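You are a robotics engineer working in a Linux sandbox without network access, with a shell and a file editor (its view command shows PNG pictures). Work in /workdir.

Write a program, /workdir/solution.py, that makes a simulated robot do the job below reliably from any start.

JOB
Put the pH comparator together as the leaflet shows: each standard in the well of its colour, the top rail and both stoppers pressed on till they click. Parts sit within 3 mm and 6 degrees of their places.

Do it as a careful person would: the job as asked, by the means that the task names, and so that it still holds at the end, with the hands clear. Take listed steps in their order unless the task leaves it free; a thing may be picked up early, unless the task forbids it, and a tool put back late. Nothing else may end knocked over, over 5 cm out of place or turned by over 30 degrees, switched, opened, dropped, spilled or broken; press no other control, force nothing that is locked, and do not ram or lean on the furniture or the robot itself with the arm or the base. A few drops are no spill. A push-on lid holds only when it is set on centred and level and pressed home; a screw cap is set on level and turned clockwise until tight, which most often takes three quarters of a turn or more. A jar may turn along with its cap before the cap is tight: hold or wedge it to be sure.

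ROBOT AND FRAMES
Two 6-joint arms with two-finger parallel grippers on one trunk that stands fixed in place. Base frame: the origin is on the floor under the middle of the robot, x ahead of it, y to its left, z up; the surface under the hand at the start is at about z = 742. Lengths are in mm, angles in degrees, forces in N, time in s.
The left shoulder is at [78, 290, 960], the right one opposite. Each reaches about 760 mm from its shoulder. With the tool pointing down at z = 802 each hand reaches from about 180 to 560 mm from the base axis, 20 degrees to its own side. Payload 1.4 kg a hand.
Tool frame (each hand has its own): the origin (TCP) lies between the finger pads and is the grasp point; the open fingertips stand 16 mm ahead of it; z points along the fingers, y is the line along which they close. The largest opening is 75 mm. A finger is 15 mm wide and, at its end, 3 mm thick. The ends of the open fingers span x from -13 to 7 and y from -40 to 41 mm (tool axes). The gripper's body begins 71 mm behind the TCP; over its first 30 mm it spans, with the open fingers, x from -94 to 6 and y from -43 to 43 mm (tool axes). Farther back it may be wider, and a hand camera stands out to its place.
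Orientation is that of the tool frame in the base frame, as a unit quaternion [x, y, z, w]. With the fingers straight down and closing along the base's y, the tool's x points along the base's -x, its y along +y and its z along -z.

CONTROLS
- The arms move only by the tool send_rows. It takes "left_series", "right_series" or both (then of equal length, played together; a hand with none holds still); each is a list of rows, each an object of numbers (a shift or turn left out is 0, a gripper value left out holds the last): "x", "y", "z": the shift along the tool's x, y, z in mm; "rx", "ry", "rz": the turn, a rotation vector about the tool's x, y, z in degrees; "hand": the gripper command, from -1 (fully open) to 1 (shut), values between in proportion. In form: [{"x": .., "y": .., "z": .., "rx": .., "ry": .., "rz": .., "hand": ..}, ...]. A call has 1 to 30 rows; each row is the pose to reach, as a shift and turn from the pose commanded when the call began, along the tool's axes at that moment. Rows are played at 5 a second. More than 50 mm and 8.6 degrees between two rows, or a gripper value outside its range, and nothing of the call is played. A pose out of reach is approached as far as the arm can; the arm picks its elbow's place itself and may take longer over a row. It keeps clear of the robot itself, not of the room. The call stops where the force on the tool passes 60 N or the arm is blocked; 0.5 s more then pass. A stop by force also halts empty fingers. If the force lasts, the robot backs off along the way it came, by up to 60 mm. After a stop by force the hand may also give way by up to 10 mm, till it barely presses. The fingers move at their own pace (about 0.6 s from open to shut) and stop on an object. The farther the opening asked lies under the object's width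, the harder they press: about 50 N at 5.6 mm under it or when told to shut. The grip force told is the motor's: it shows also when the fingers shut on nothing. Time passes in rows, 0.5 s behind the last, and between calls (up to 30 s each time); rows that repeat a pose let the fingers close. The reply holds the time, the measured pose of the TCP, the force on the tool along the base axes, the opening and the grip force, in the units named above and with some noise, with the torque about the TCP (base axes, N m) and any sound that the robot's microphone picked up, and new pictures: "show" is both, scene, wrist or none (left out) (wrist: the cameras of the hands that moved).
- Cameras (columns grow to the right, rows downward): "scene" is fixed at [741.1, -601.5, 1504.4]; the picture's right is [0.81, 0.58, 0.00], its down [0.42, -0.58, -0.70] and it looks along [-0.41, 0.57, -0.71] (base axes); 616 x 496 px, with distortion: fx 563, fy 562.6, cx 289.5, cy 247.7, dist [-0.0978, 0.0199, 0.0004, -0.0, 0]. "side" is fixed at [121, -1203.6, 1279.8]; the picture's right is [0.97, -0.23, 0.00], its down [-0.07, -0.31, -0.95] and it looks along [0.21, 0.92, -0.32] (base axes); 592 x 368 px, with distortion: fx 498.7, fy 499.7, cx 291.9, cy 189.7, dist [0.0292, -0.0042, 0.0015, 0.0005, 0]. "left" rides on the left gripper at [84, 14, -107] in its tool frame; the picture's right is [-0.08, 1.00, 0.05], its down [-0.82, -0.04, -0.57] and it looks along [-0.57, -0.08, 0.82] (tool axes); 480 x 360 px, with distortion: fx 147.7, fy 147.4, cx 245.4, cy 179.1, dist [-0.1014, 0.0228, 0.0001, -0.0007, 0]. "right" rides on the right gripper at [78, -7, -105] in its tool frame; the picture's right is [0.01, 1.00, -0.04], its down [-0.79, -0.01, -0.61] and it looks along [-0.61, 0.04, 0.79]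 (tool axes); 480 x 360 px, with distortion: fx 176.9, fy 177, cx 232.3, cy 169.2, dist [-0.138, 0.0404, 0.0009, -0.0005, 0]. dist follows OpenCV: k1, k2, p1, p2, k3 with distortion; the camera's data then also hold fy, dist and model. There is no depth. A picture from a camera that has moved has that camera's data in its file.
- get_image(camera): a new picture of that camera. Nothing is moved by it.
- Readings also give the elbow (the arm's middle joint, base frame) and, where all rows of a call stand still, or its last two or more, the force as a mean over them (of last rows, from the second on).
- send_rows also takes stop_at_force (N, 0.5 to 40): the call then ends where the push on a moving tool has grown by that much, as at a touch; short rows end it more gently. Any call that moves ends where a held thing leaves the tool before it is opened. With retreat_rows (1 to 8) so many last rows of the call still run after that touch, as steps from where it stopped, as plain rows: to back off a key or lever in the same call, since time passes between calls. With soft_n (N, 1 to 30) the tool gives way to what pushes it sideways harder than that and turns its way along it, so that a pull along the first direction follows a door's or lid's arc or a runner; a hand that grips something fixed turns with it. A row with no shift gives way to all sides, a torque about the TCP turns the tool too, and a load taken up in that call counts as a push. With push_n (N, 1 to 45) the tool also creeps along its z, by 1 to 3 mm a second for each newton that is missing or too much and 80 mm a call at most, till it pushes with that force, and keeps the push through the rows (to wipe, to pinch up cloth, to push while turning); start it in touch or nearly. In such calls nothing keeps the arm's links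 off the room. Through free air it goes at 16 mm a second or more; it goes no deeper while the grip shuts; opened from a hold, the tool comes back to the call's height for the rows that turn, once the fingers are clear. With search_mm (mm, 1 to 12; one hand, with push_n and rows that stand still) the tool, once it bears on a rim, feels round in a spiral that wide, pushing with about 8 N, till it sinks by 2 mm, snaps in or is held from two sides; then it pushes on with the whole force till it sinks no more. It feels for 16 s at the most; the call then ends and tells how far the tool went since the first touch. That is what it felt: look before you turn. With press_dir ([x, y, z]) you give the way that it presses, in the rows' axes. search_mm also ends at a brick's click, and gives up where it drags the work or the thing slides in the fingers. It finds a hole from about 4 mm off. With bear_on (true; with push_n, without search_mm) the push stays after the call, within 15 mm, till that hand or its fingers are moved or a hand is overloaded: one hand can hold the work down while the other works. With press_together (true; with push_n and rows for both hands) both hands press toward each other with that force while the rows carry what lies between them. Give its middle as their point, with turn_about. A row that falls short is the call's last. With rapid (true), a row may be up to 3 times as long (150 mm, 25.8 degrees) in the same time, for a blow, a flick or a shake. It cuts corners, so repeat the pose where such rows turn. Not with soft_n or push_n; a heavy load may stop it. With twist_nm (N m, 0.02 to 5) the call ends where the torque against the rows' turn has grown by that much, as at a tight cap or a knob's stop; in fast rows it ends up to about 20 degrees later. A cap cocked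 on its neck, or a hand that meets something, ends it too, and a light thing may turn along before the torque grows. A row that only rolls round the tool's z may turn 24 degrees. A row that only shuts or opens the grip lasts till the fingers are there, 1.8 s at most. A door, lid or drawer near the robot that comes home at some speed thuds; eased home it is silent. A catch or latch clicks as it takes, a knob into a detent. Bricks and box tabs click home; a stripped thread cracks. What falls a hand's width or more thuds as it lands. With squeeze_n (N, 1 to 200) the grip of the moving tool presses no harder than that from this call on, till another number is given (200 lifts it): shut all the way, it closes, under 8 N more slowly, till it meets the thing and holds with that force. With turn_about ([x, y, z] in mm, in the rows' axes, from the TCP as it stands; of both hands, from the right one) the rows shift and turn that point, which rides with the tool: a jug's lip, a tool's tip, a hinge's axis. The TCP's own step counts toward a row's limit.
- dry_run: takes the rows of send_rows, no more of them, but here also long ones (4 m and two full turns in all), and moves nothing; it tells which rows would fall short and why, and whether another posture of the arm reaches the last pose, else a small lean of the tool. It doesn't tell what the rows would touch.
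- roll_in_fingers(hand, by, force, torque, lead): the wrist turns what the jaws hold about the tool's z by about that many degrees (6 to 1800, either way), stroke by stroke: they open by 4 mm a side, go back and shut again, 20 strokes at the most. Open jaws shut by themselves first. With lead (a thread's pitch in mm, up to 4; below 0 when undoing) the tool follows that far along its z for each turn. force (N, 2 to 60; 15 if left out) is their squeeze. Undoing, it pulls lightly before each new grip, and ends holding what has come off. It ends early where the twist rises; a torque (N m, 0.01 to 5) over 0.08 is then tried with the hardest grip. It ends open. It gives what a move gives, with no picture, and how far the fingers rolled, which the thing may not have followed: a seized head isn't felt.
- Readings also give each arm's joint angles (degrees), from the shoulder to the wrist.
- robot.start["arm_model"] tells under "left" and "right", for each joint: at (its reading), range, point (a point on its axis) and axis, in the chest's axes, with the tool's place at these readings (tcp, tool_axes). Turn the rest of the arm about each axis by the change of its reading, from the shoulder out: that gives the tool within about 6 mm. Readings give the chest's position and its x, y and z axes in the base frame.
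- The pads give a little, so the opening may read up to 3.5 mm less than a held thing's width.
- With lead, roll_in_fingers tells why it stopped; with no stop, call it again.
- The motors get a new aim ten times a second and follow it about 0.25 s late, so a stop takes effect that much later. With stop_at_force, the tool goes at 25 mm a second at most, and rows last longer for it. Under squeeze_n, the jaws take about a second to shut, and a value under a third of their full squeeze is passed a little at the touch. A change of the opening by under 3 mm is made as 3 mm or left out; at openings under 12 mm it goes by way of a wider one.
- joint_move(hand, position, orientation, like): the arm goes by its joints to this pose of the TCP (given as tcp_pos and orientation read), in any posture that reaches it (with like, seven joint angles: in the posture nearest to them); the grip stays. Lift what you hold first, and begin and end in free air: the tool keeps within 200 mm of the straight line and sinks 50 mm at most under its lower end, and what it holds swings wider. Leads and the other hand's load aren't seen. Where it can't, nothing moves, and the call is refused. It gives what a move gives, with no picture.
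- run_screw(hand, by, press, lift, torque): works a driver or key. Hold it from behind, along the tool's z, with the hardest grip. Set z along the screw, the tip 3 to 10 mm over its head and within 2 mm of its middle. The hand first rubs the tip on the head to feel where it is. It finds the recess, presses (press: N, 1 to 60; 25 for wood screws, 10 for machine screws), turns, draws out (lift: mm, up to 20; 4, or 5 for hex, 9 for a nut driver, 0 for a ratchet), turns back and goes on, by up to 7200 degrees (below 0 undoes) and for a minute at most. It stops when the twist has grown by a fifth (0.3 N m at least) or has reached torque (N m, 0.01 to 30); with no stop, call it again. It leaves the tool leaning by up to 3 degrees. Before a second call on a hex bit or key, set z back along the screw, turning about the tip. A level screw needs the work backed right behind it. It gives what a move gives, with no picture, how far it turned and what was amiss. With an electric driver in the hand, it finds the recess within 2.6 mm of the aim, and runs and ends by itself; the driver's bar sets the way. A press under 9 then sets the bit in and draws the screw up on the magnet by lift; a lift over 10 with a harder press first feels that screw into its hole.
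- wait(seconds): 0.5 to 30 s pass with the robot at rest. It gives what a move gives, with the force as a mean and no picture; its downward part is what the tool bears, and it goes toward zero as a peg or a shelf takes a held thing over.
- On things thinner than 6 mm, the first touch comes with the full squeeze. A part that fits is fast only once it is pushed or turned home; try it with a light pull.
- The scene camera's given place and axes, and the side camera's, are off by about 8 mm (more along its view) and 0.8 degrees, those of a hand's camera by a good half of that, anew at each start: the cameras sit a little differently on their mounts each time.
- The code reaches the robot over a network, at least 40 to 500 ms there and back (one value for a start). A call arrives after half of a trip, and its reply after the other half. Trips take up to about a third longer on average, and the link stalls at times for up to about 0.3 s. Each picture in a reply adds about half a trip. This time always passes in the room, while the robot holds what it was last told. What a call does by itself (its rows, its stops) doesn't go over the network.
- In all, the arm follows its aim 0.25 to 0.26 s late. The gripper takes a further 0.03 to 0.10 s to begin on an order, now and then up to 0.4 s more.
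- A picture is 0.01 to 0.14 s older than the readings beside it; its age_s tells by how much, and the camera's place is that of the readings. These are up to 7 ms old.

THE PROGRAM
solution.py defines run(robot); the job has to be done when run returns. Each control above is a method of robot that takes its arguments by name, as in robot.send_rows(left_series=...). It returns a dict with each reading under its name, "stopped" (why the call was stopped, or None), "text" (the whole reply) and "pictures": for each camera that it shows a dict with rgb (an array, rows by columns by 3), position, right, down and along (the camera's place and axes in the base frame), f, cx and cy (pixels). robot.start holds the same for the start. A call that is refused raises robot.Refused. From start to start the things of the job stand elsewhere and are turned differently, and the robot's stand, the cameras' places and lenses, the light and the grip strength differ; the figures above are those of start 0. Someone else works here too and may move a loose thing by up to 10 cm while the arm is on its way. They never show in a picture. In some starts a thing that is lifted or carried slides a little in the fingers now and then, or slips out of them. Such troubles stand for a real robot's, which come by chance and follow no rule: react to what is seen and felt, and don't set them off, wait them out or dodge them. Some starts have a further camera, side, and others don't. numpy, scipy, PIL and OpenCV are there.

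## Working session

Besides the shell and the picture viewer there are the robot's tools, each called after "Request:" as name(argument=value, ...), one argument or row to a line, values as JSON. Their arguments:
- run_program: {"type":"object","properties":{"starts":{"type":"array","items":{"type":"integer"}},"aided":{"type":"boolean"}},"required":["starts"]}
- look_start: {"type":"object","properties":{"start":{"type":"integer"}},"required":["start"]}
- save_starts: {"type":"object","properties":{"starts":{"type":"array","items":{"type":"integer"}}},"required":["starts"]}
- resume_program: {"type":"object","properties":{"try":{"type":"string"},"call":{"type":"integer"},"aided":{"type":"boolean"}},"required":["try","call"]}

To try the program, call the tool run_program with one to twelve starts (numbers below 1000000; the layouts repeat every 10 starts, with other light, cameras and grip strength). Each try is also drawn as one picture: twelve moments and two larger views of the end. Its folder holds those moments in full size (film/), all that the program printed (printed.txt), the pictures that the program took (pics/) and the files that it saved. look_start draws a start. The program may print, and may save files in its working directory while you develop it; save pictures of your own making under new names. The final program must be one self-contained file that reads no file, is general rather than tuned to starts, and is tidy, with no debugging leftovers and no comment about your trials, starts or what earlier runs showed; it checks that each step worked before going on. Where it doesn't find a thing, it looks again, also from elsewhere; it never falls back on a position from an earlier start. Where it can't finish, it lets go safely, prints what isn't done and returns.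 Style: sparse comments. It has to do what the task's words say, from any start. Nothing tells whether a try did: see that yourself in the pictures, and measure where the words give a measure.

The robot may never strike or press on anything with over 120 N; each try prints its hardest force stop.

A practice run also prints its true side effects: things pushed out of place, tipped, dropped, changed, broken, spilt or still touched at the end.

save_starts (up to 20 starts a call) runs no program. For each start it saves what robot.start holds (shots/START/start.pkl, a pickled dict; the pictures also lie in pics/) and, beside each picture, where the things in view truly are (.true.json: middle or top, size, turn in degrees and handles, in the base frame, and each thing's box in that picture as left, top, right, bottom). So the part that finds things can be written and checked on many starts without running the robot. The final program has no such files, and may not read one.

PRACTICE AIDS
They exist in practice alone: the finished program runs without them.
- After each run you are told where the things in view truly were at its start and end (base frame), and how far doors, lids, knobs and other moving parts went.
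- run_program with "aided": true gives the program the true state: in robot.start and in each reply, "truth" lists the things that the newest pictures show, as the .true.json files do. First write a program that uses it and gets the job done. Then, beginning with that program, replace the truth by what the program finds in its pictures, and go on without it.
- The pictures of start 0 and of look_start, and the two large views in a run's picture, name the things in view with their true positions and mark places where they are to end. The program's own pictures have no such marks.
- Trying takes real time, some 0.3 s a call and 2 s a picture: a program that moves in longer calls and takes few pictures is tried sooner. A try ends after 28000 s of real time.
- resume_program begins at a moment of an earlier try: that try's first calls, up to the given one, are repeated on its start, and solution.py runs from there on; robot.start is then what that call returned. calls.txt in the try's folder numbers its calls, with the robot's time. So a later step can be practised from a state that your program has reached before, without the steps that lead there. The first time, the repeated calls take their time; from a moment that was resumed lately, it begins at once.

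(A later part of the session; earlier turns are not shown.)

```bash
cd /workdir && ls && wc -l src/* && cat fin.sh b.sh && cat src/f_job.py
```

```text
__pycache__
an.sh
b.sh
bias.py
dev
dr.py
e.py
e2.py
ed.py
fin.sh
fit0.pkl
fl.py
lib.py
mk.py
mont.py
o.sh
ph.py
ph.sh
pics
pl.py
pr.py
rc.py
runs
shots
sl.py
solution.py
src
st.py
start0
t.py
t1.py
t2.py
t3.py
t4.py
tidy.py
tr.py
up.py
v
   197 src/a_geom.py
    47 src/b_kit.py
   201 src/c_vis.py
   242 src/c_wfind.py
   396 src/d_arm.py
   228 src/e_plan.py
   588 src/f_job.py
    45 src/x_exp.py
     1 src/x_full.py
    18 src/x_noise.py
    22 src/x_press.py
     9 src/x_res.py
    55 src/z_dev.py
  2049 total
cd /workdir; cat src/[a-w]_*.py | grep -v '# DBG$' > solution.py; python3 -m py_compile solution.py; wc -l solution.py
cd /workdir; cat src/[a-w]_*.py src/${1:-x_exp}.py src/z_dev.py > solution.py; python3 -m py_compile solution.py
# ---------------------------------------------------------------- the job

# The parts in the leaflet's order: name, where its foot ends, and the height of the opening it enters.
STEPS = ([("opal screen", (15.45, 0, 7.5), 25.5)]
         + [(name + " standard", (0, ring[1], 7.5), 26) for name, ring in zip(HUES, RINGS)]
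         + [("top rail", (0, 0, 57.5), 66.4)]
         + [(name + " cell", (-40.3, y, 7.5), 20) for name, y in (("middle", 14.9), ("outer", 74.8))]
         + [(name + " stopper", (-40.3, y, 49), 55.8) for name, y in (("middle", 14.9), ("outer", 74.8))]
         + [("indicator bottle", (-40.3, -67.4, 7.5), 20)])


# Where to aim, try by try, when a part doesn't go in: along the way that the hand leans, and across it.
AIMS = [(0, 0), (-0.9, 0.3), (0.1, -0.9), (0.1, 0.9), (1.2, 0), (-2.1, 0),
        (-0.4, -1.8), (-0.4, 1.8), (2.6, 0), (0, 0), (-3.4, 0)]
BENCH = (-290, -560), (148, 480)
AROUND = (0, 0), (70, 80), (70, -80), (-70, -80), (-70, 80)
# The share of its edges that a part must show to count as seen in its seat.
PROOF = {"screen": 0.38, "standard": 0.38, "rail": 0.31, "cell": 0.235, "stopper": 0.38, "bottle": 0.3}


class Attempt:
    """One try at getting the held part into a spot, guided by a picture taken just over it."""

    def __init__(self, arm, spot, entry, view):
        self.arm, self.part, self.spot, self.entry, self.view = arm, arm.held, spot, entry, view
        self.leaning = spot.depth > 0 and not self.part.round and tilt(entry) > 1

    def miss(self):
        """Where the part's feet are, from where they are to end."""
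        T = inv(self.spot.T) @ nudged(self.arm.tool, self.view.error) @ self.view.grip
        return apply(T, self.part.feet) - apply(self.entry, self.part.feet)

    def tool(self, P):
        """The tool pose that has the part at the opening, moved by P."""
        return nudged(self.spot.T @ pose(self.spot.depth * UP) @ P @ self.entry @ inv(self.view.grip), -self.view.error)

    def poise(self, T, tolerance):
        # A stopper that has dipped into its cell would draw the cell up with it.
        sunk = 5 if self.part.kind == "stopper" else np.inf
        self.arm.settle(T, apply(self.view.grip, self.part.feet), tolerance, 7, sunk)
        print('at', self.miss()[:2 - self.part.round].ravel().round(1), end=' ')  # DBG

    def lower(self, height, enough):
        """Lower the part toward a height. True if it gets under enough."""
        arm, start, drop = self.arm, self.arm.tool, self.miss()[:, 2].mean() - height
        for more in (0, 2, 4):
            if arm.snapped or more and (self.miss()[:, 2].max() < enough or arm.force[2] > 3):
                break
            arm.move(shifted(start, -(drop + more) * UP), pace=3)
        print('then', self.miss()[:2 - self.part.round].ravel().round(1), round(self.spot.depth), arm.force, end=' ')  # DBG
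        return self.miss()[:, 2].max() < enough + 1.5 * self.leaning

    def thread(self, aside, farther):
        """Rub one corner of the screen into the slot, slide it to the slot's end and swing the other one in."""
        arm, depth, inward = self.arm, self.spot.depth, 3.5 + farther
        end = np.sign(self.spot.T[:3, 1] @ (apply(arm.tool, -170 * UP) - self.spot.T[:3, 3]))
        corner = np.array([0, end * self.part.length, 0])

        def tool(x, y, z, lean, dip):
            return self.tool(pose(corner + (x, -end * y, z), about(1, lean) @ about(0, -end * dip)) @ pose(-corner))

        first, last, lean = 0.9 + aside, -6.5, min(0, tilt(self.entry) - 7)
        if not self.leaning and arm.room(tool(last, inward, -4, lean, 2.2)) < 4:
            first, last, lean = -1.4 + aside, 4, 7
        if tilt(self.entry) > 16:
            self.poise(tool(first, farther / 4, 3, 0, 0), 0.9)
            arm.move(tool(first, 0, -2.5, 0, 0), tool(last, 0, -3, 0, -0.7), tool(-1.5, 0, -3.5, 0, -0.7), pace=2)
            print('rub', self.miss().ravel().round(1), end=' ')  # DBG
            return (abs(self.miss()).max(0) < (1.4, 1.8, depth + 1.5)).all()
        self.poise(tool(first, inward, 3, lean, 2.2), 1.1)
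        low = self.leaning - 5
        arm.move(tool(first, inward, -2.5, lean, 2.2), tool(last, inward, -4, lean, 2.2), tool(0, inward, low, 0, 2.2),
                 pace=2)
        print('way', round(lean), self.miss().ravel().round(1), end=' ')  # DBG
        for pull in (4, 8):
            if self.miss()[:, 2].min() < depth - 1.5 < self.miss()[:, 2].max():
                arm.move(tool(0, farther - pull, low, 0, 2.2), tool(0, farther - pull, -7, 0, -pull / 8),
                         tool(0, farther, -7, 0, 0), pace=2)
                print('pull', self.miss().ravel().round(1), end=' ')  # DBG
        return self.miss()[:, 2].max() < depth - 1.5

    def enter(self, along, across):
        """Aim off the middle by so much along and across the hand's heading and go down. True if the part is in."""
        depth, T = self.spot.depth, self.tool(pose(3 * UP))
        if self.part.kind == "screen" and self.spot is self.part.seat:
            inside = self.thread(across, -2.5 * along)
        else:
            along -= 0.9 if self.part.round else 0.3
            self.poise(shifted(T, along * np.cross(T[:3, 1], UP) + across * T[:3, 1] * [1, 1, 0]), 0.8 if depth else 2)
            if self.miss()[:, 2].min() > depth + 16:
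                return False
            if not depth:
                return self.lower(-1.5, 0.5) or self.miss()[:, 2].min() < 7
            if self.leaning:
                return self.lower(depth - 2, depth - 0.7) and abs(self.miss()[:, :2]).max() < 1.4
            inside = self.lower(depth - 5.5, depth - 2.5)
        return inside and (self.leaning or self.lower(-3, 2) or self.miss()[:, 2].mean() < max(depth / 2, 5.5))


class Job:
    def __init__(self, robot):
        self.robot = robot
        self.arms = [Arm(robot, side) for side in ("left", "right")]
        self.parts = [Thing(name, *SHAPES[name.split()[-1]]) for name, _, _ in STEPS]
        self.block = BLOCK.at(pose())
        self.block.spread = np.diag([0.3, 0.3, 0.1]) ** 2
        for part, (_, foot, mouth) in zip(self.parts, STEPS):
            leans = pose(R=about(1, -np.arange(0, 1 if part.round else 28, 3)))
            part.seat = Spot(self.block, pose(foot), mouth - foot[2], leans[:, None] @ turns(part))
            part.merit, part.refuted, part.lost = 0, [], False
        self.active, self.seated, self.silent = None, [], []

    def others(self, part=None):
        return [RACKS, self.block] + [p for p in self.parts if p is not part and p.T is not None]

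    def look(self, arm):
        if self.block.distance(arm.tool[:3, 3]) < 70 and len(arm.sightings) > 8:
            self.block.spread = np.diag([2, 2, 0.7]) ** 2
        view = arm.look(self.block, self.others()[2:])
        for part in self.seated:
            part.T = part.seat.T
        return view

    def use(self, arm):
        if self.active is not arm:
            if self.active:
                self.active.rise()
                self.active.park()
            self.active = arm
            if arm:
                arm.park()

    def view_from(self, choices):
        """A picture from the cheapest of the (cost, arm, tool pose) choices that can be reached."""
        for _, arm, T in sorted(choices, key=lambda choice: choice[0])[:20:5]:
            try:
                self.use(arm)
                arm.travel(arm.above(T, SAFE_Z), None if arm.held else 75)
                return self.look(arm)
            except Setback as setback:
                print(setback)
        raise Trouble("no hand gets to where it can look")

    # -- finding things

    def find_block(self):
        """The kit's rough place in the base frame, from a fixed camera or else from a hand's first picture."""
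        first = self.robot.start["pictures"]
        for camera in [camera for camera in ("scene", "side", "left", "right") if camera in first]:
            pictures = first if camera in ("left", "right") else self.robot.get_image(camera=camera)["pictures"]
            view = View(pictures[camera])
            rings = find_rings(view, (520, 0, 772), 480, range(-40, 41, 2))
            if rings:
                X = view.on_plane(np.array(list(rings.values())), 772)
                step, middle = np.polyfit(np.array(list(rings)) - 3, X, 1)
                return pose(middle - 26 * UP, about(2, heading(step) - 90))
        raise Trouble("no camera shows the block")

    def calibrate(self, arm):
        """Look at the block from postures as unlike each other as can be."""
        self.use(arm)
        T, eye, _ = arm.viewpoints(RINGS[3] - [15, 0, 0], (170, 200, 240, 280), (-25, 0, 25), (-25, 0, 25))
        far = norm(eye - RINGS[3], axis=1)
        keep = (far < max(330, far.min() + 90)) & (T[:, 2, 3] > SAFE_Z + 40)
        T, far = T[keep], far[keep]
        q = arm.joints_for(T) * [2, 1, 0.7, 1, 1.5, 0.7]
        novelty = -far - 4 * abs(q[:, 5])
        taken, views = [], []
        while len(arm.sightings) < 8:
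            if len(taken) == 16:
                raise Trouble(f"the {arm.side} hand's camera can't make out the block")
            taken.append(novelty.argmax())
            try:
                arm.move(T[taken[-1]])
                views.append(self.look(arm))
            except Setback:
                arm.sync()
            novelty = np.min([norm(q - q[k], axis=1) for k in taken], axis=0) - 0.15 * far - 999 * (arm.room(T) < 4)
        return [view for view in views if view.support]

    def scan(self, targets, height):
        """Pictures of the targets, each from the arm that gets nearest over it."""
        shots = {arm: [] for arm in sorted(self.arms, key=lambda arm: arm is not self.active)}
        for target in np.array(targets, float):
            choices = []
            for arm in shots:
                T, eye, angles = arm.viewpoints(target, (height,))
                cost = norm(eye[:, :2] - target[:2], axis=1) + abs(angles[:, 0]) + 4 * abs(angles[:, 2] - 10)
                choices += [(c + 60 * (arm is not self.active), arm, t) for c, t in zip(cost, T)]
            if choices:
                shots[min(choices, key=lambda choice: choice[0])[1]].append(choices)
        return [self.view_from(choices) for each in shots.values() for choices in each]

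    def recognise(self, views, lo, hi, fallen, least):
        """Give poses to the parts that have none, where the views show them between two corners with enough merit."""
        xs, ys = np.arange(max(lo[0], BENCH[0][0]), min(hi[0], BENCH[1][0])), np.arange(lo[1], hi[1])
        for kind in ("rail", "screen", "bottle", "standard", "stopper", "cell"):
            wanted = [p for p in self.parts if p.kind == kind and p.T is None]
            hues = [HUES.get(part.name.split()[0]) for part in wanted]
            found = candidates(wanted[0], views, self.others(), xs, ys, fallen or kind == "stopper") if wanted else ()
            for merit, T, near in found:
                if wanted and merit > least + 0.1 * (not wanted[0].round) and is_free(wanted[0].at(T), self.others()):
                    hue = colour(near, wanted[0].at(T), 0.65 * wanted[0].height, self.others())[0]
                    if kind != "standard" or abs(wrap(hue - hues)).min() < 25:
                        part = wanted.pop(0)
                        part.hue, part.T, part.merit = hue, T, merit
        sort_standards([p for p in self.parts if p.kind == "standard" and p not in self.seated])

    def survey(self, height):
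        zigzag = [(x, y, 20) for k, y in enumerate(range(-420, 400, 125)) for x in (30, -90, -200)[::(-1) ** k]]
        return self.scan(zigzag, height)

    def prepare(self):
        for arm in self.arms:
            arm.park()
        kit = self.find_block()
        views = []
        for arm in self.arms:
            arm.kit = kit
            views += self.calibrate(arm)
        self.recognise(views + self.survey(235), *BENCH, False, 0.15)
        for part in self.parts:
            if part.T is None:
                self.search(part)

    def search(self, part):
        """Find a part anew, first near its last place and then everywhere."""
        views, looked, sweeps, least = [], [], [(205, 0.15), (260, 0.12), (230, 0.09)], None
        while part.T is not None or sweeps:
            if part.T is None:
                height, least = sweeps.pop(0)
                views += self.survey(height)
                self.recognise(views, *BENCH, True, least)
            elif len(looked) < 3 and all(norm(part.middle - place) > 110 for place in looked):
                looked.append(part.middle)
                (x, y, _), part.T = part.middle, None
                views += self.scan([(np.clip(x + dx, -210, 90), y + dy, 20) for dx, dy in AROUND], 235)
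                area = BENCH if least else ((x - 230, y - 260), (x + 230, y + 260))
                self.recognise(views, *area, True, least or 0.28)
            else:
                break
        if part.T is None:
            raise Trouble(f"the {part.name} is nowhere to be seen")
        print('found', part.middle.round(), round(tilt(part.T)), round(heading(part.T[:3, 1]) - 90))  # DBG

    def face_block(self, eye):
        """A picture of the block from about that point of its frame; failing that, from higher up."""
        for rise in (0, 70, 140):
            choices = []
            for arm in [arm for arm in self.arms if arm.held] or self.arms:
                target = apply(self.block.T, (0, eye[1] / 2, 45))
                T, eyes, angles = arm.viewpoints(target, range(150, 301, 25), sides=(-15, 0, 15))
                cost = norm(eyes - apply(self.block.T, eye) - rise * UP, axis=1) + abs(angles[:, 2] - 10)
                choices += [(c + 40 * (arm is not self.active), arm, t) for c, t in zip(cost, T)]
            view = self.view_from(choices)
            if view.support:
                return view
        raise Trouble("the block can't be made out")

    # -- carrying

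    def confirm(self, part, view):
        """Update a loose part's pose from a close view. False if it doesn't show there."""
        doubt = (3, 3, 0, 0, 0, 3) if part.round else (3, 0.2, 0.3, 0, 0, 1)
        shifts = itertools.product((-6, 0, 6), (0, -6, 6) if part.round else (0,))
< truncated lines 321-354 >
...") else 5 * part.round
        slides = [(-slide * view.tool[2, :3], 0.08) for slide in np.arange(farthest, 0, -2.5)]
        if arm.felt_slide.any():
            slides.append((-arm.felt_slide, 0.08))
        seen_slide = slid_by(view, part.at(view.tool @ arm.grip)) if part.kind == "standard" else 0
        if seen_slide > 2.5:
            slides.append((-seen_slide * arm.grip[:3, 2], 0))
        guesses += [((*shift, 0, 0, 0), (1, 1, 1, 0.7, 0.5, 0.5), handicap) for shift, handicap in slides]
        T, _ = refit(part.at(view.tool @ arm.grip), [view], self.others(part), view.tool, guesses)
        view.grip = inv(view.tool) @ T
        print('\n  in hand', offset(view.grip @ inv(arm.grip), pose()).round(1), round(_, 2), round(view.support, 2), end=' ')  # DBG
        return view

    def line_up(self, arm, spot):
        """Bring the held part over a spot, following the block if that was moved. Returns the entry to use."""
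        for _ in range(3):
            holds = inv(arm.grip) @ pose(grid((0, -2, 2), (0,), (0, -2)).T)
            costs, entries = landings(arm, arm.held, spot, holds, self.others(arm.held))
            if costs.min() == np.inf:
                break
            entry = entries[np.isfinite(costs).argmax()]
            print('  lean', round(tilt(entry)), end=' ')  # DBG
            planned, T = spot.T, spot.T @ entry @ inv(arm.grip)
            arm.travel(shifted(T, spot.over * UP))
            arm.settle(shifted(T, spot.over * UP), apply(arm.grip, arm.held.feet), 2)
            view = self.look(arm)
            if spot.base is RACKS or view.support and norm(offset(spot.T, planned)) < 8:
                arm.move(shifted(T, (spot.depth + 14) * UP), pace=10)
                return entry
            self.face_block((-100, 0, 220))
            if not arm.held:
                break
        raise Setback("it can't be lined up with its place")

    def regrip(self, arm, entry):
        """Stand the screen on the wells between loosened fingers, so that it is held level at a known height."""
        part, goal = arm.held, self.block.T @ pose(RINGS[3] - (2, 0, 0)) @ entry
        T = goal @ inv(arm.grip)
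        arm.move(shifted(T, 25 * UP), shifted(T, -UP), pace=4)
        arm.held = None
        arm.fingers(13)
        arm.move(T, pace=2)
        arm.fingers(0)
        if not arm.clasps(part):
            raise Setback("it got away from the fingers")
        arm.hold(part, inv(arm.tool) @ T)
        print('regrip', offset(inv(arm.tool) @ T, pose()).round(1), end=' ')  # DBG
        arm.shift(14 * UP, 8)
        arm.move(shifted(part.seat.T @ entry @ inv(arm.grip), (part.seat.depth + 14) * UP), pace=8)

    def put(self, arm, spot):
        """Set the held part into a spot and let go."""
        part, entry = arm.held, self.line_up(arm, spot)
        for k, (along, across) in enumerate(AIMS):
            view = self.in_hand(arm)
            attempt = Attempt(arm, spot, entry, view)
            if abs(attempt.miss()[:, :2]).max() > 15 or not (view.support or spot.base is RACKS):
                print('!! no longer under it')  # DBG
                entry = self.line_up(arm, spot)
                continue
            if attempt.enter(along, across) or arm.snapped:
                break
            # A touch well over the opening shows that the part has slid in the fingers.
            miss = attempt.miss()
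            early, touched = miss[:, 2].min() - spot.depth, arm.force[2] > 2.5 and abs(miss[:, :2]).max() < 8
            arm.shift((14 - min(early, 0)) * UP, 8)
            if part.kind == "screen":
                if spot is part.seat and (early > 3 or k in (3, 7)):
                    self.regrip(arm, entry)
            elif 3 < early < 18 and touched:
                slide = -(early - 1) * view.tool[2, :3]
                arm.grip, arm.felt_slide = shifted(view.grip, slide), arm.felt_slide + slide
        else:
            raise Setback("it won't go in")
        print('\n  released, block', offset(self.block.T, pose())[[0, 1, 5]].round(1))  # DBG
        self.release(attempt)

    def release(self, attempt):
        """Let go of a part in its spot and draw clear."""
        arm, part, spot, entry = attempt.arm, attempt.part, attempt.spot, attempt.entry
        arm.held, part.T = None, spot.T @ spot.rest
        # A part let go askew needs room to fall level past the lower finger.
        askew = bool(abs(arm.tool[2, 1]) > 0.25)
        gaps = arm.gap + np.array([7] + [13] * bool(part.round or askew) + [20, 26, 32] * (askew and not part.round))
        free = np.array([clearance(apply(arm.tool, hand_points(arm, gap)), self.others(part)) for gap in gaps])
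        arm.fingers(gaps[0] + tilt(entry) / 6 if attempt.leaning else gaps[free > min(3, free[0] - 0.2)].max())
        if attempt.leaning and not arm.snapped:
            arm.shift(spot.T[:3, 0] * (3 - entry[0, 2] * (part.height - 8)), 2)
        elif askew:
            arm.shunned.append(arm.q)
            arm.shift(-22 * arm.tool[:3, 2], 3)
        arm.rise()

    def set_down(self, arm):
        """Set the held part down as it is, on a free part of the board."""
        part, things = arm.held, self.others(arm.held)
        for place in open_places(things, 20, 30):
            T = pose(place + (arm.hang(arm.tool) + 1) * UP, arm.tool[:3, :3])
            X = np.r_[apply(T @ arm.grip, part.edges(1000 * UP)[:, :3]), apply(T, hand_points(arm, arm.gap + 12))]
            if arm.room(T) > 3 and clearance(X, things) > 0:
                arm.travel(T)
                break
        arm.held = None
        arm.fingers(arm.gap + 12)

    def carry(self, part):
        """Take a part to its seat or a stage nearer; one that won't go in is set aside to be taken anew."""
        cost, target, arm, T, gap = route(self.arms, part, part.seat, self.others(part))
        part.refuted.append(part.T)
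        if cost == np.inf:
            return self.shove(part)
        print(part.name, arm.side, round(180 - tilt(T)), round(cost), 'relay' * (target is not part.seat), end=' ')  # DBG
        self.pick(arm, part, T, gap)
        things = self.others(part)
        for spot in [target, *standing_spots(part, self.block, things), *lying_spots(part, things), target]:
            try:
                self.put(arm, spot)
                return None if spot is part.seat else self.search(part)
            except Setback as setback:
                print('!!', setback)  # DBG
                arm.shunned.append(arm.joints_for(T))
                if not arm.held:
                    raise
        self.set_down(arm)
        raise Setback("it had to be set down on the board")

    # -- pressing and pushing

    def poke(self, point, things, shifts=()):
        """Bring shut fingertips to a point given in the block's frame."""
        planned = self.block.T
        arm, T = best_poke(self.arms, apply(planned, point), things, shifts)
        self.use(arm)
        arm.travel(shifted(T, 22 * UP), 0)
        view = self.look(arm)
        if not view.support or norm(offset(self.block.T, planned)) > 8:
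            raise Setback("the block isn't where it was")
        arm.settle(nudged(self.block.T @ inv(planned) @ T, -view.error), [TIP], 1.2, 9)
        return arm

    def press(self, part, y, lift, force):
        """Press on a part that sits lift over its seat."""
        arm = self.poke(apply(part.seat.local, (0, y, part.height + lift + 4)), self.others())
        arm.shunned.append(arm.q)
        arm.shift(-6 * UP, 3)
        arm.press(TIP, force)
        arm.rise()

    def push(self, part, way, length):
        """Push a part in a level direction with the fingertips."""
        corners, stroke = apply(part.T, part.corners), (length + 5) * way
        point = part.middle - way * (np.ptp(corners @ way) / 2 + 9)
        point[2] = corners[:, 2].min() + 6 if part.round else corners[:, 2].max() - 6
        passed = [thing.at(shifted(thing.T, -k * stroke)) for thing in self.others(part) for k in (0, 0.33, 0.67, 1)]
        arm = self.poke(apply(inv(self.block.T), point), [part, *passed], [stroke])
        arm.shift(stroke, 1.5 + length / 20)
        arm.shift(-10 * way, 4)
        arm.rise()

    def shove(self, part):
        """Slide a part out from beside whatever keeps the fingers off it."""
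        things = self.others(part)
        ends = np.outer((0.15, 0.85), UP) * part.height if part.round else part.feet + 0.75 * part.height * UP
        core = apply(part.T, np.linspace(*ends, 25))
        room = min(part.radius, *(thing.distance(core).min() for thing in things)) - 2
        angles = np.arange(0, 360, {"screen": 180, "rail": 90}.get(part.kind, 30))
        ways = about(2, heading(part.T[:3, 1]) + angles)[:, :, 0]
        pushes = []
        for length, way in itertools.product((30, 45, 60, 75), ways):
            swept = core + np.linspace(0, length + 12, 20)[:, None, None] * way
            moved = part.at(shifted(part.T, length * way))
            if all(t.distance(swept).min() > room for t in things) and moved.middle[0] > min(part.middle[0], -200):
                cost = length if easy_to_take(self.arms, moved, things) else 100 + norm(moved.middle - MIDDLE)
                pushes.append((cost, length, way))
        for _, length, way in sorted(pushes, key=lambda push: push[0]):
            try:
                self.push(part, way, length + 8)
                return self.search(part)
            except Setback as setback:
                print(f"{part.name}: {setback}")
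        raise Setback("no hand can take it from there")

    def seat_fit(self, part, views):
        """The pose in which a part is seen in its seat or just over it, or None."""
        levels = np.linspace(0, part.seat.depth, int(part.seat.depth / 4) + 2)
        doubt = (0.2, 0.2, 1, 0, 0, 0) if part.round else (0.2, 2, 1, 0.5, 0, 0)
        guesses = [((0, 0, (a + b) / 2, np.degrees((b - a) / 2 / part.length), 0, 0), doubt, 0.03 * bool(a or b))
                   for a, b in (zip(levels, levels) if part.round else itertools.product(levels, levels))]
        T, support = refit(part.at(part.seat.T), views, self.others(part), part.seat.T, guesses)
        if part.kind == "rail":
            support -= max(0, blemishes(part.at(T), views, self.others(part))[0] - 0.35)
        print('  lifts', apply(inv(part.seat.T) @ T, part.feet)[:, 2].round(1), round(support, 2), round(views[-1].support, 2))  # DBG
        return T if support > PROOF[part.kind] else None

    def secure(self, part):
        """See that a part sits right in its seat, help it down if not, and press it home if it is to click."""
        y, clicks, presses = part.seat.local[1, 3], part.kind in ("rail", "stopper"), 0
        for k in range(9):
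            if clicks and any(arm.snapped for arm in self.arms):
                return self.seated.append(part)
            T = self.seat_fit(part, [self.look(self.active)]) if part.round and not k else None
            if T is None or T[2, 3] > part.seat.T[2, 3] + 2.5:
                views = [self.face_block(eye) for eye in ((-110, y - 50, 230), (-110, y + 50, 180))]
                T = self.seat_fit(part, views)
            if T is None:
                self.recheck(y, views)
                raise Setback("it isn't in its place")
            part.T, lifts = T, apply(inv(part.seat.T) @ T, part.feet)[:, 2]
            end = np.sign(lifts[1] - lifts[0])
            if lifts.max() < 3 and (not clicks or presses == 5):
                self.silent += [part] * clicks
                return self.seated.append(part)
            try:
                if part.kind == "screen" and lifts.max() > part.seat.depth - 4 > lifts.min():
                    self.push(part, -end * part.seat.T[:3, 1], 9 + k)
                elif clicks and lifts.max() < 4.5:
                    self.press(part, (0, 0.6, -0.6)[k % 3] * part.feet[1, 1], lifts.max(), 56)
                    presses += 1
                elif k < 2:
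                    self.press(part, 0.5 * end * part.feet[1, 1], lifts.max(), 8)
                else:
                    return
            except Setback as setback:
                print(f"{part.name}: {setback}")

    def recheck(self, y, views):
        """Strike off the loose parts near y that no longer show in their seats."""
        loose = "cell" if any(part.kind == "rail" for part in self.seated) else "standard"
        for part in [part for part in self.seated if part.kind == loose and abs(part.seat.local[1, 3] - y) < 35]:
            if self.seat_fit(part, views) is None:
                self.seated.remove(part)
                part.lost = True

    def advance(self, part):
        """One go at a part: find it if need be, carry it and see to its seat."""
        if part.lost or part.T is None:
            self.search(part)
        part.lost = False
        for step in self.carry, self.secure:
            try:
                if step == self.carry or norm((part.T - part.seat.T)[:2, 3]) < 8:
                    step(part)
            except Setback as setback:
                print(f"{part.name}: {setback}")
                self.active.shunned.append(self.active.q)
                part.lost = True

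    def assemble(self):
        goes = []
        while len(self.seated) < len(self.parts):
            part = next(part for part in self.parts if part not in self.seated)
            if goes.count(part) == 12:
                raise Trouble(f"the {part.name} couldn't be put in")
            if [part] != goes[-1:]:
                for arm in self.arms:
                    arm.snapped, arm.shunned = False, []
            goes.append(part)
            self.advance(part)
            if part in self.seated:
                part.T = part.seat.T

    def inspect(self):
        """The parts not seen in their seats. The screen is hidden by now, and the cells show by their stoppers."""
        views = [self.face_block((-150, y, 170)) for y in (-90, 0, 90)]
        fits = {part: self.seat_fit(part, views) for part in self.seated if part.kind not in ("screen", "cell")}
        return [part for part, T in fits.items()
                if T is None or part.kind != "standard" and T[2, 3] > part.seat.T[2, 3] + 3]

    def withdraw(self):
        if self.active and self.active.held:
            self.set_down(self.active)
        self.use(None)


def run(robot):
    job, unsure = Job(robot), []
    DEV['job'] = job  # DBG
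    try:
        job.prepare()
        job.assemble()
        unsure = job.inspect()
    except (Trouble, robot.Refused, np.linalg.LinAlgError) as trouble:
        print(f"Stopped: {trouble}.")
    try:
        job.withdraw()
    except Trouble as trouble:
        print(f"The hands may not be clear: {trouble}.")
    undone = [part.name for part in job.parts if part in unsure + job.silent or part not in job.seated]
    print("Not in place: " + ", ".join(undone) if undone else "The comparator is put together.")
    DEV['summary'] = ' '.join(undone[:2]) or 'DONE'  # DBG
```

```bash
cd /workdir && sed -n 258,330p src/f_job.py
```

```text
        raise Trouble("the block can't be made out")

    # -- carrying

    def confirm(self, part, view):
        """Update a loose part's pose from a close view. False if it doesn't show there."""
        doubt = (3, 3, 0, 0, 0, 3) if part.round else (3, 0.2, 0.3, 0, 0, 1)
        shifts = itertools.product((-6, 0, 6), (0, -6, 6) if part.round else (0,))
        guesses = [((x, y, 0, 0, 0, 0), doubt, 0.05 * bool(x or y)) for x, y in shifts]
        axes = pose(part.middle, about(2, heading(part.T[:3, 1]) - 90))
        T, support = refit(part, [view], self.others(part), axes, guesses)
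        print('check', offset(T, part.T)[[0, 1, 5]].round(1), round(support, 2), round(view.support, 2), end=' ')  # DBG
        moved = norm(apply(T, part.feet) - apply(part.T, part.feet), axis=1).max()
        part.T = T
        return support > min(0.22, 0.55 * part.merit) + 0.015 * moved and (part.round or moved < 4)

    def pick(self, arm, part, T, gap):
        self.use(arm)
        arm.grip = inv(T) @ part.T
        over = arm.above(shifted(T, 35 * UP), OVER_Z)
        arm.travel(over, gap)
        arm.settle(over, [TIP], 2)
        view = self.look(arm)
        if not self.confirm(part, view):
            raise Setback("it isn't where it was")
        T = nudged(part.T @ inv(arm.grip), -view.error)
        arm.move(shifted(T, 20 * UP), pace=15)
        if not arm.settle(T, [TIP], 1.3, 7):
            raise Setback("the fingers don't get down round it")
        arm.fingers(0)
        if not arm.clasps(part):
            arm.fingers(gap)
            raise Setback("it wasn't between the fingers")
        part.refuted.clear()
        arm.hold(part, inv(nudged(arm.tool, view.error)) @ part.T @ inv(arm.grip))
        arm.shift(30 * UP, 8)

    def in_hand(self, arm):
        """A picture that tells where the block is and how the part sits between the fingers."""
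        part, view = arm.held, self.look(arm)
        guesses = [((0, y, 0, 0, 0, 0), (0.5, 1, 0.5, 0.7, 0.5, 0.5), 0.02 * abs(y)) for y in (0, -1.5, 1.5)]
        farthest = 15 if part.kind in ("cell", "bottle") else 5 * part.round
        slides = [(-slide * view.tool[2, :3], 0.08) for slide in np.arange(farthest, 0, -2.5)]
        if arm.felt_slide.any():
            slides.append((-arm.felt_slide, 0.08))
        seen_slide = slid_by(view, part.at(view.tool @ arm.grip)) if part.kind == "standard" else 0
        if seen_slide > 2.5:
            slides.append((-seen_slide * arm.grip[:3, 2], 0))
        guesses += [((*shift, 0, 0, 0), (1, 1, 1, 0.7, 0.5, 0.5), handicap) for shift, handicap in slides]
        T, _ = refit(part.at(view.tool @ arm.grip), [view], self.others(part), view.tool, guesses)
        view.grip = inv(view.tool) @ T
        print('\n  in hand', offset(view.grip @ inv(arm.grip), pose()).round(1), round(_, 2), round(view.support, 2), end=' ')  # DBG
        return view

    def line_up(self, arm, spot):
        """Bring the held part over a spot, following the block if that was moved. Returns the entry to use."""
        for _ in range(3):
            holds = inv(arm.grip) @ pose(grid((0, -2, 2), (0,), (0, -2)).T)
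            costs, entries = landings(arm, arm.held, spot, holds, self.others(arm.held))
            if costs.min() == np.inf:
                break
            entry = entries[np.isfinite(costs).argmax()]
            print('  lean', round(tilt(entry)), end=' ')  # DBG
            planned, T = spot.T, spot.T @ entry @ inv(arm.grip)
            arm.travel(shifted(T, spot.over * UP))
            arm.settle(shifted(T, spot.over * UP), apply(arm.grip, arm.held.feet), 2)
            view = self.look(arm)
            if spot.base is RACKS or view.support and norm(offset(spot.T, planned)) < 8:
                arm.move(shifted(T, (spot.depth + 14) * UP), pace=10)
                return entry
            self.face_block((-100, 0, 220))
            if not arm.held:
                break
```

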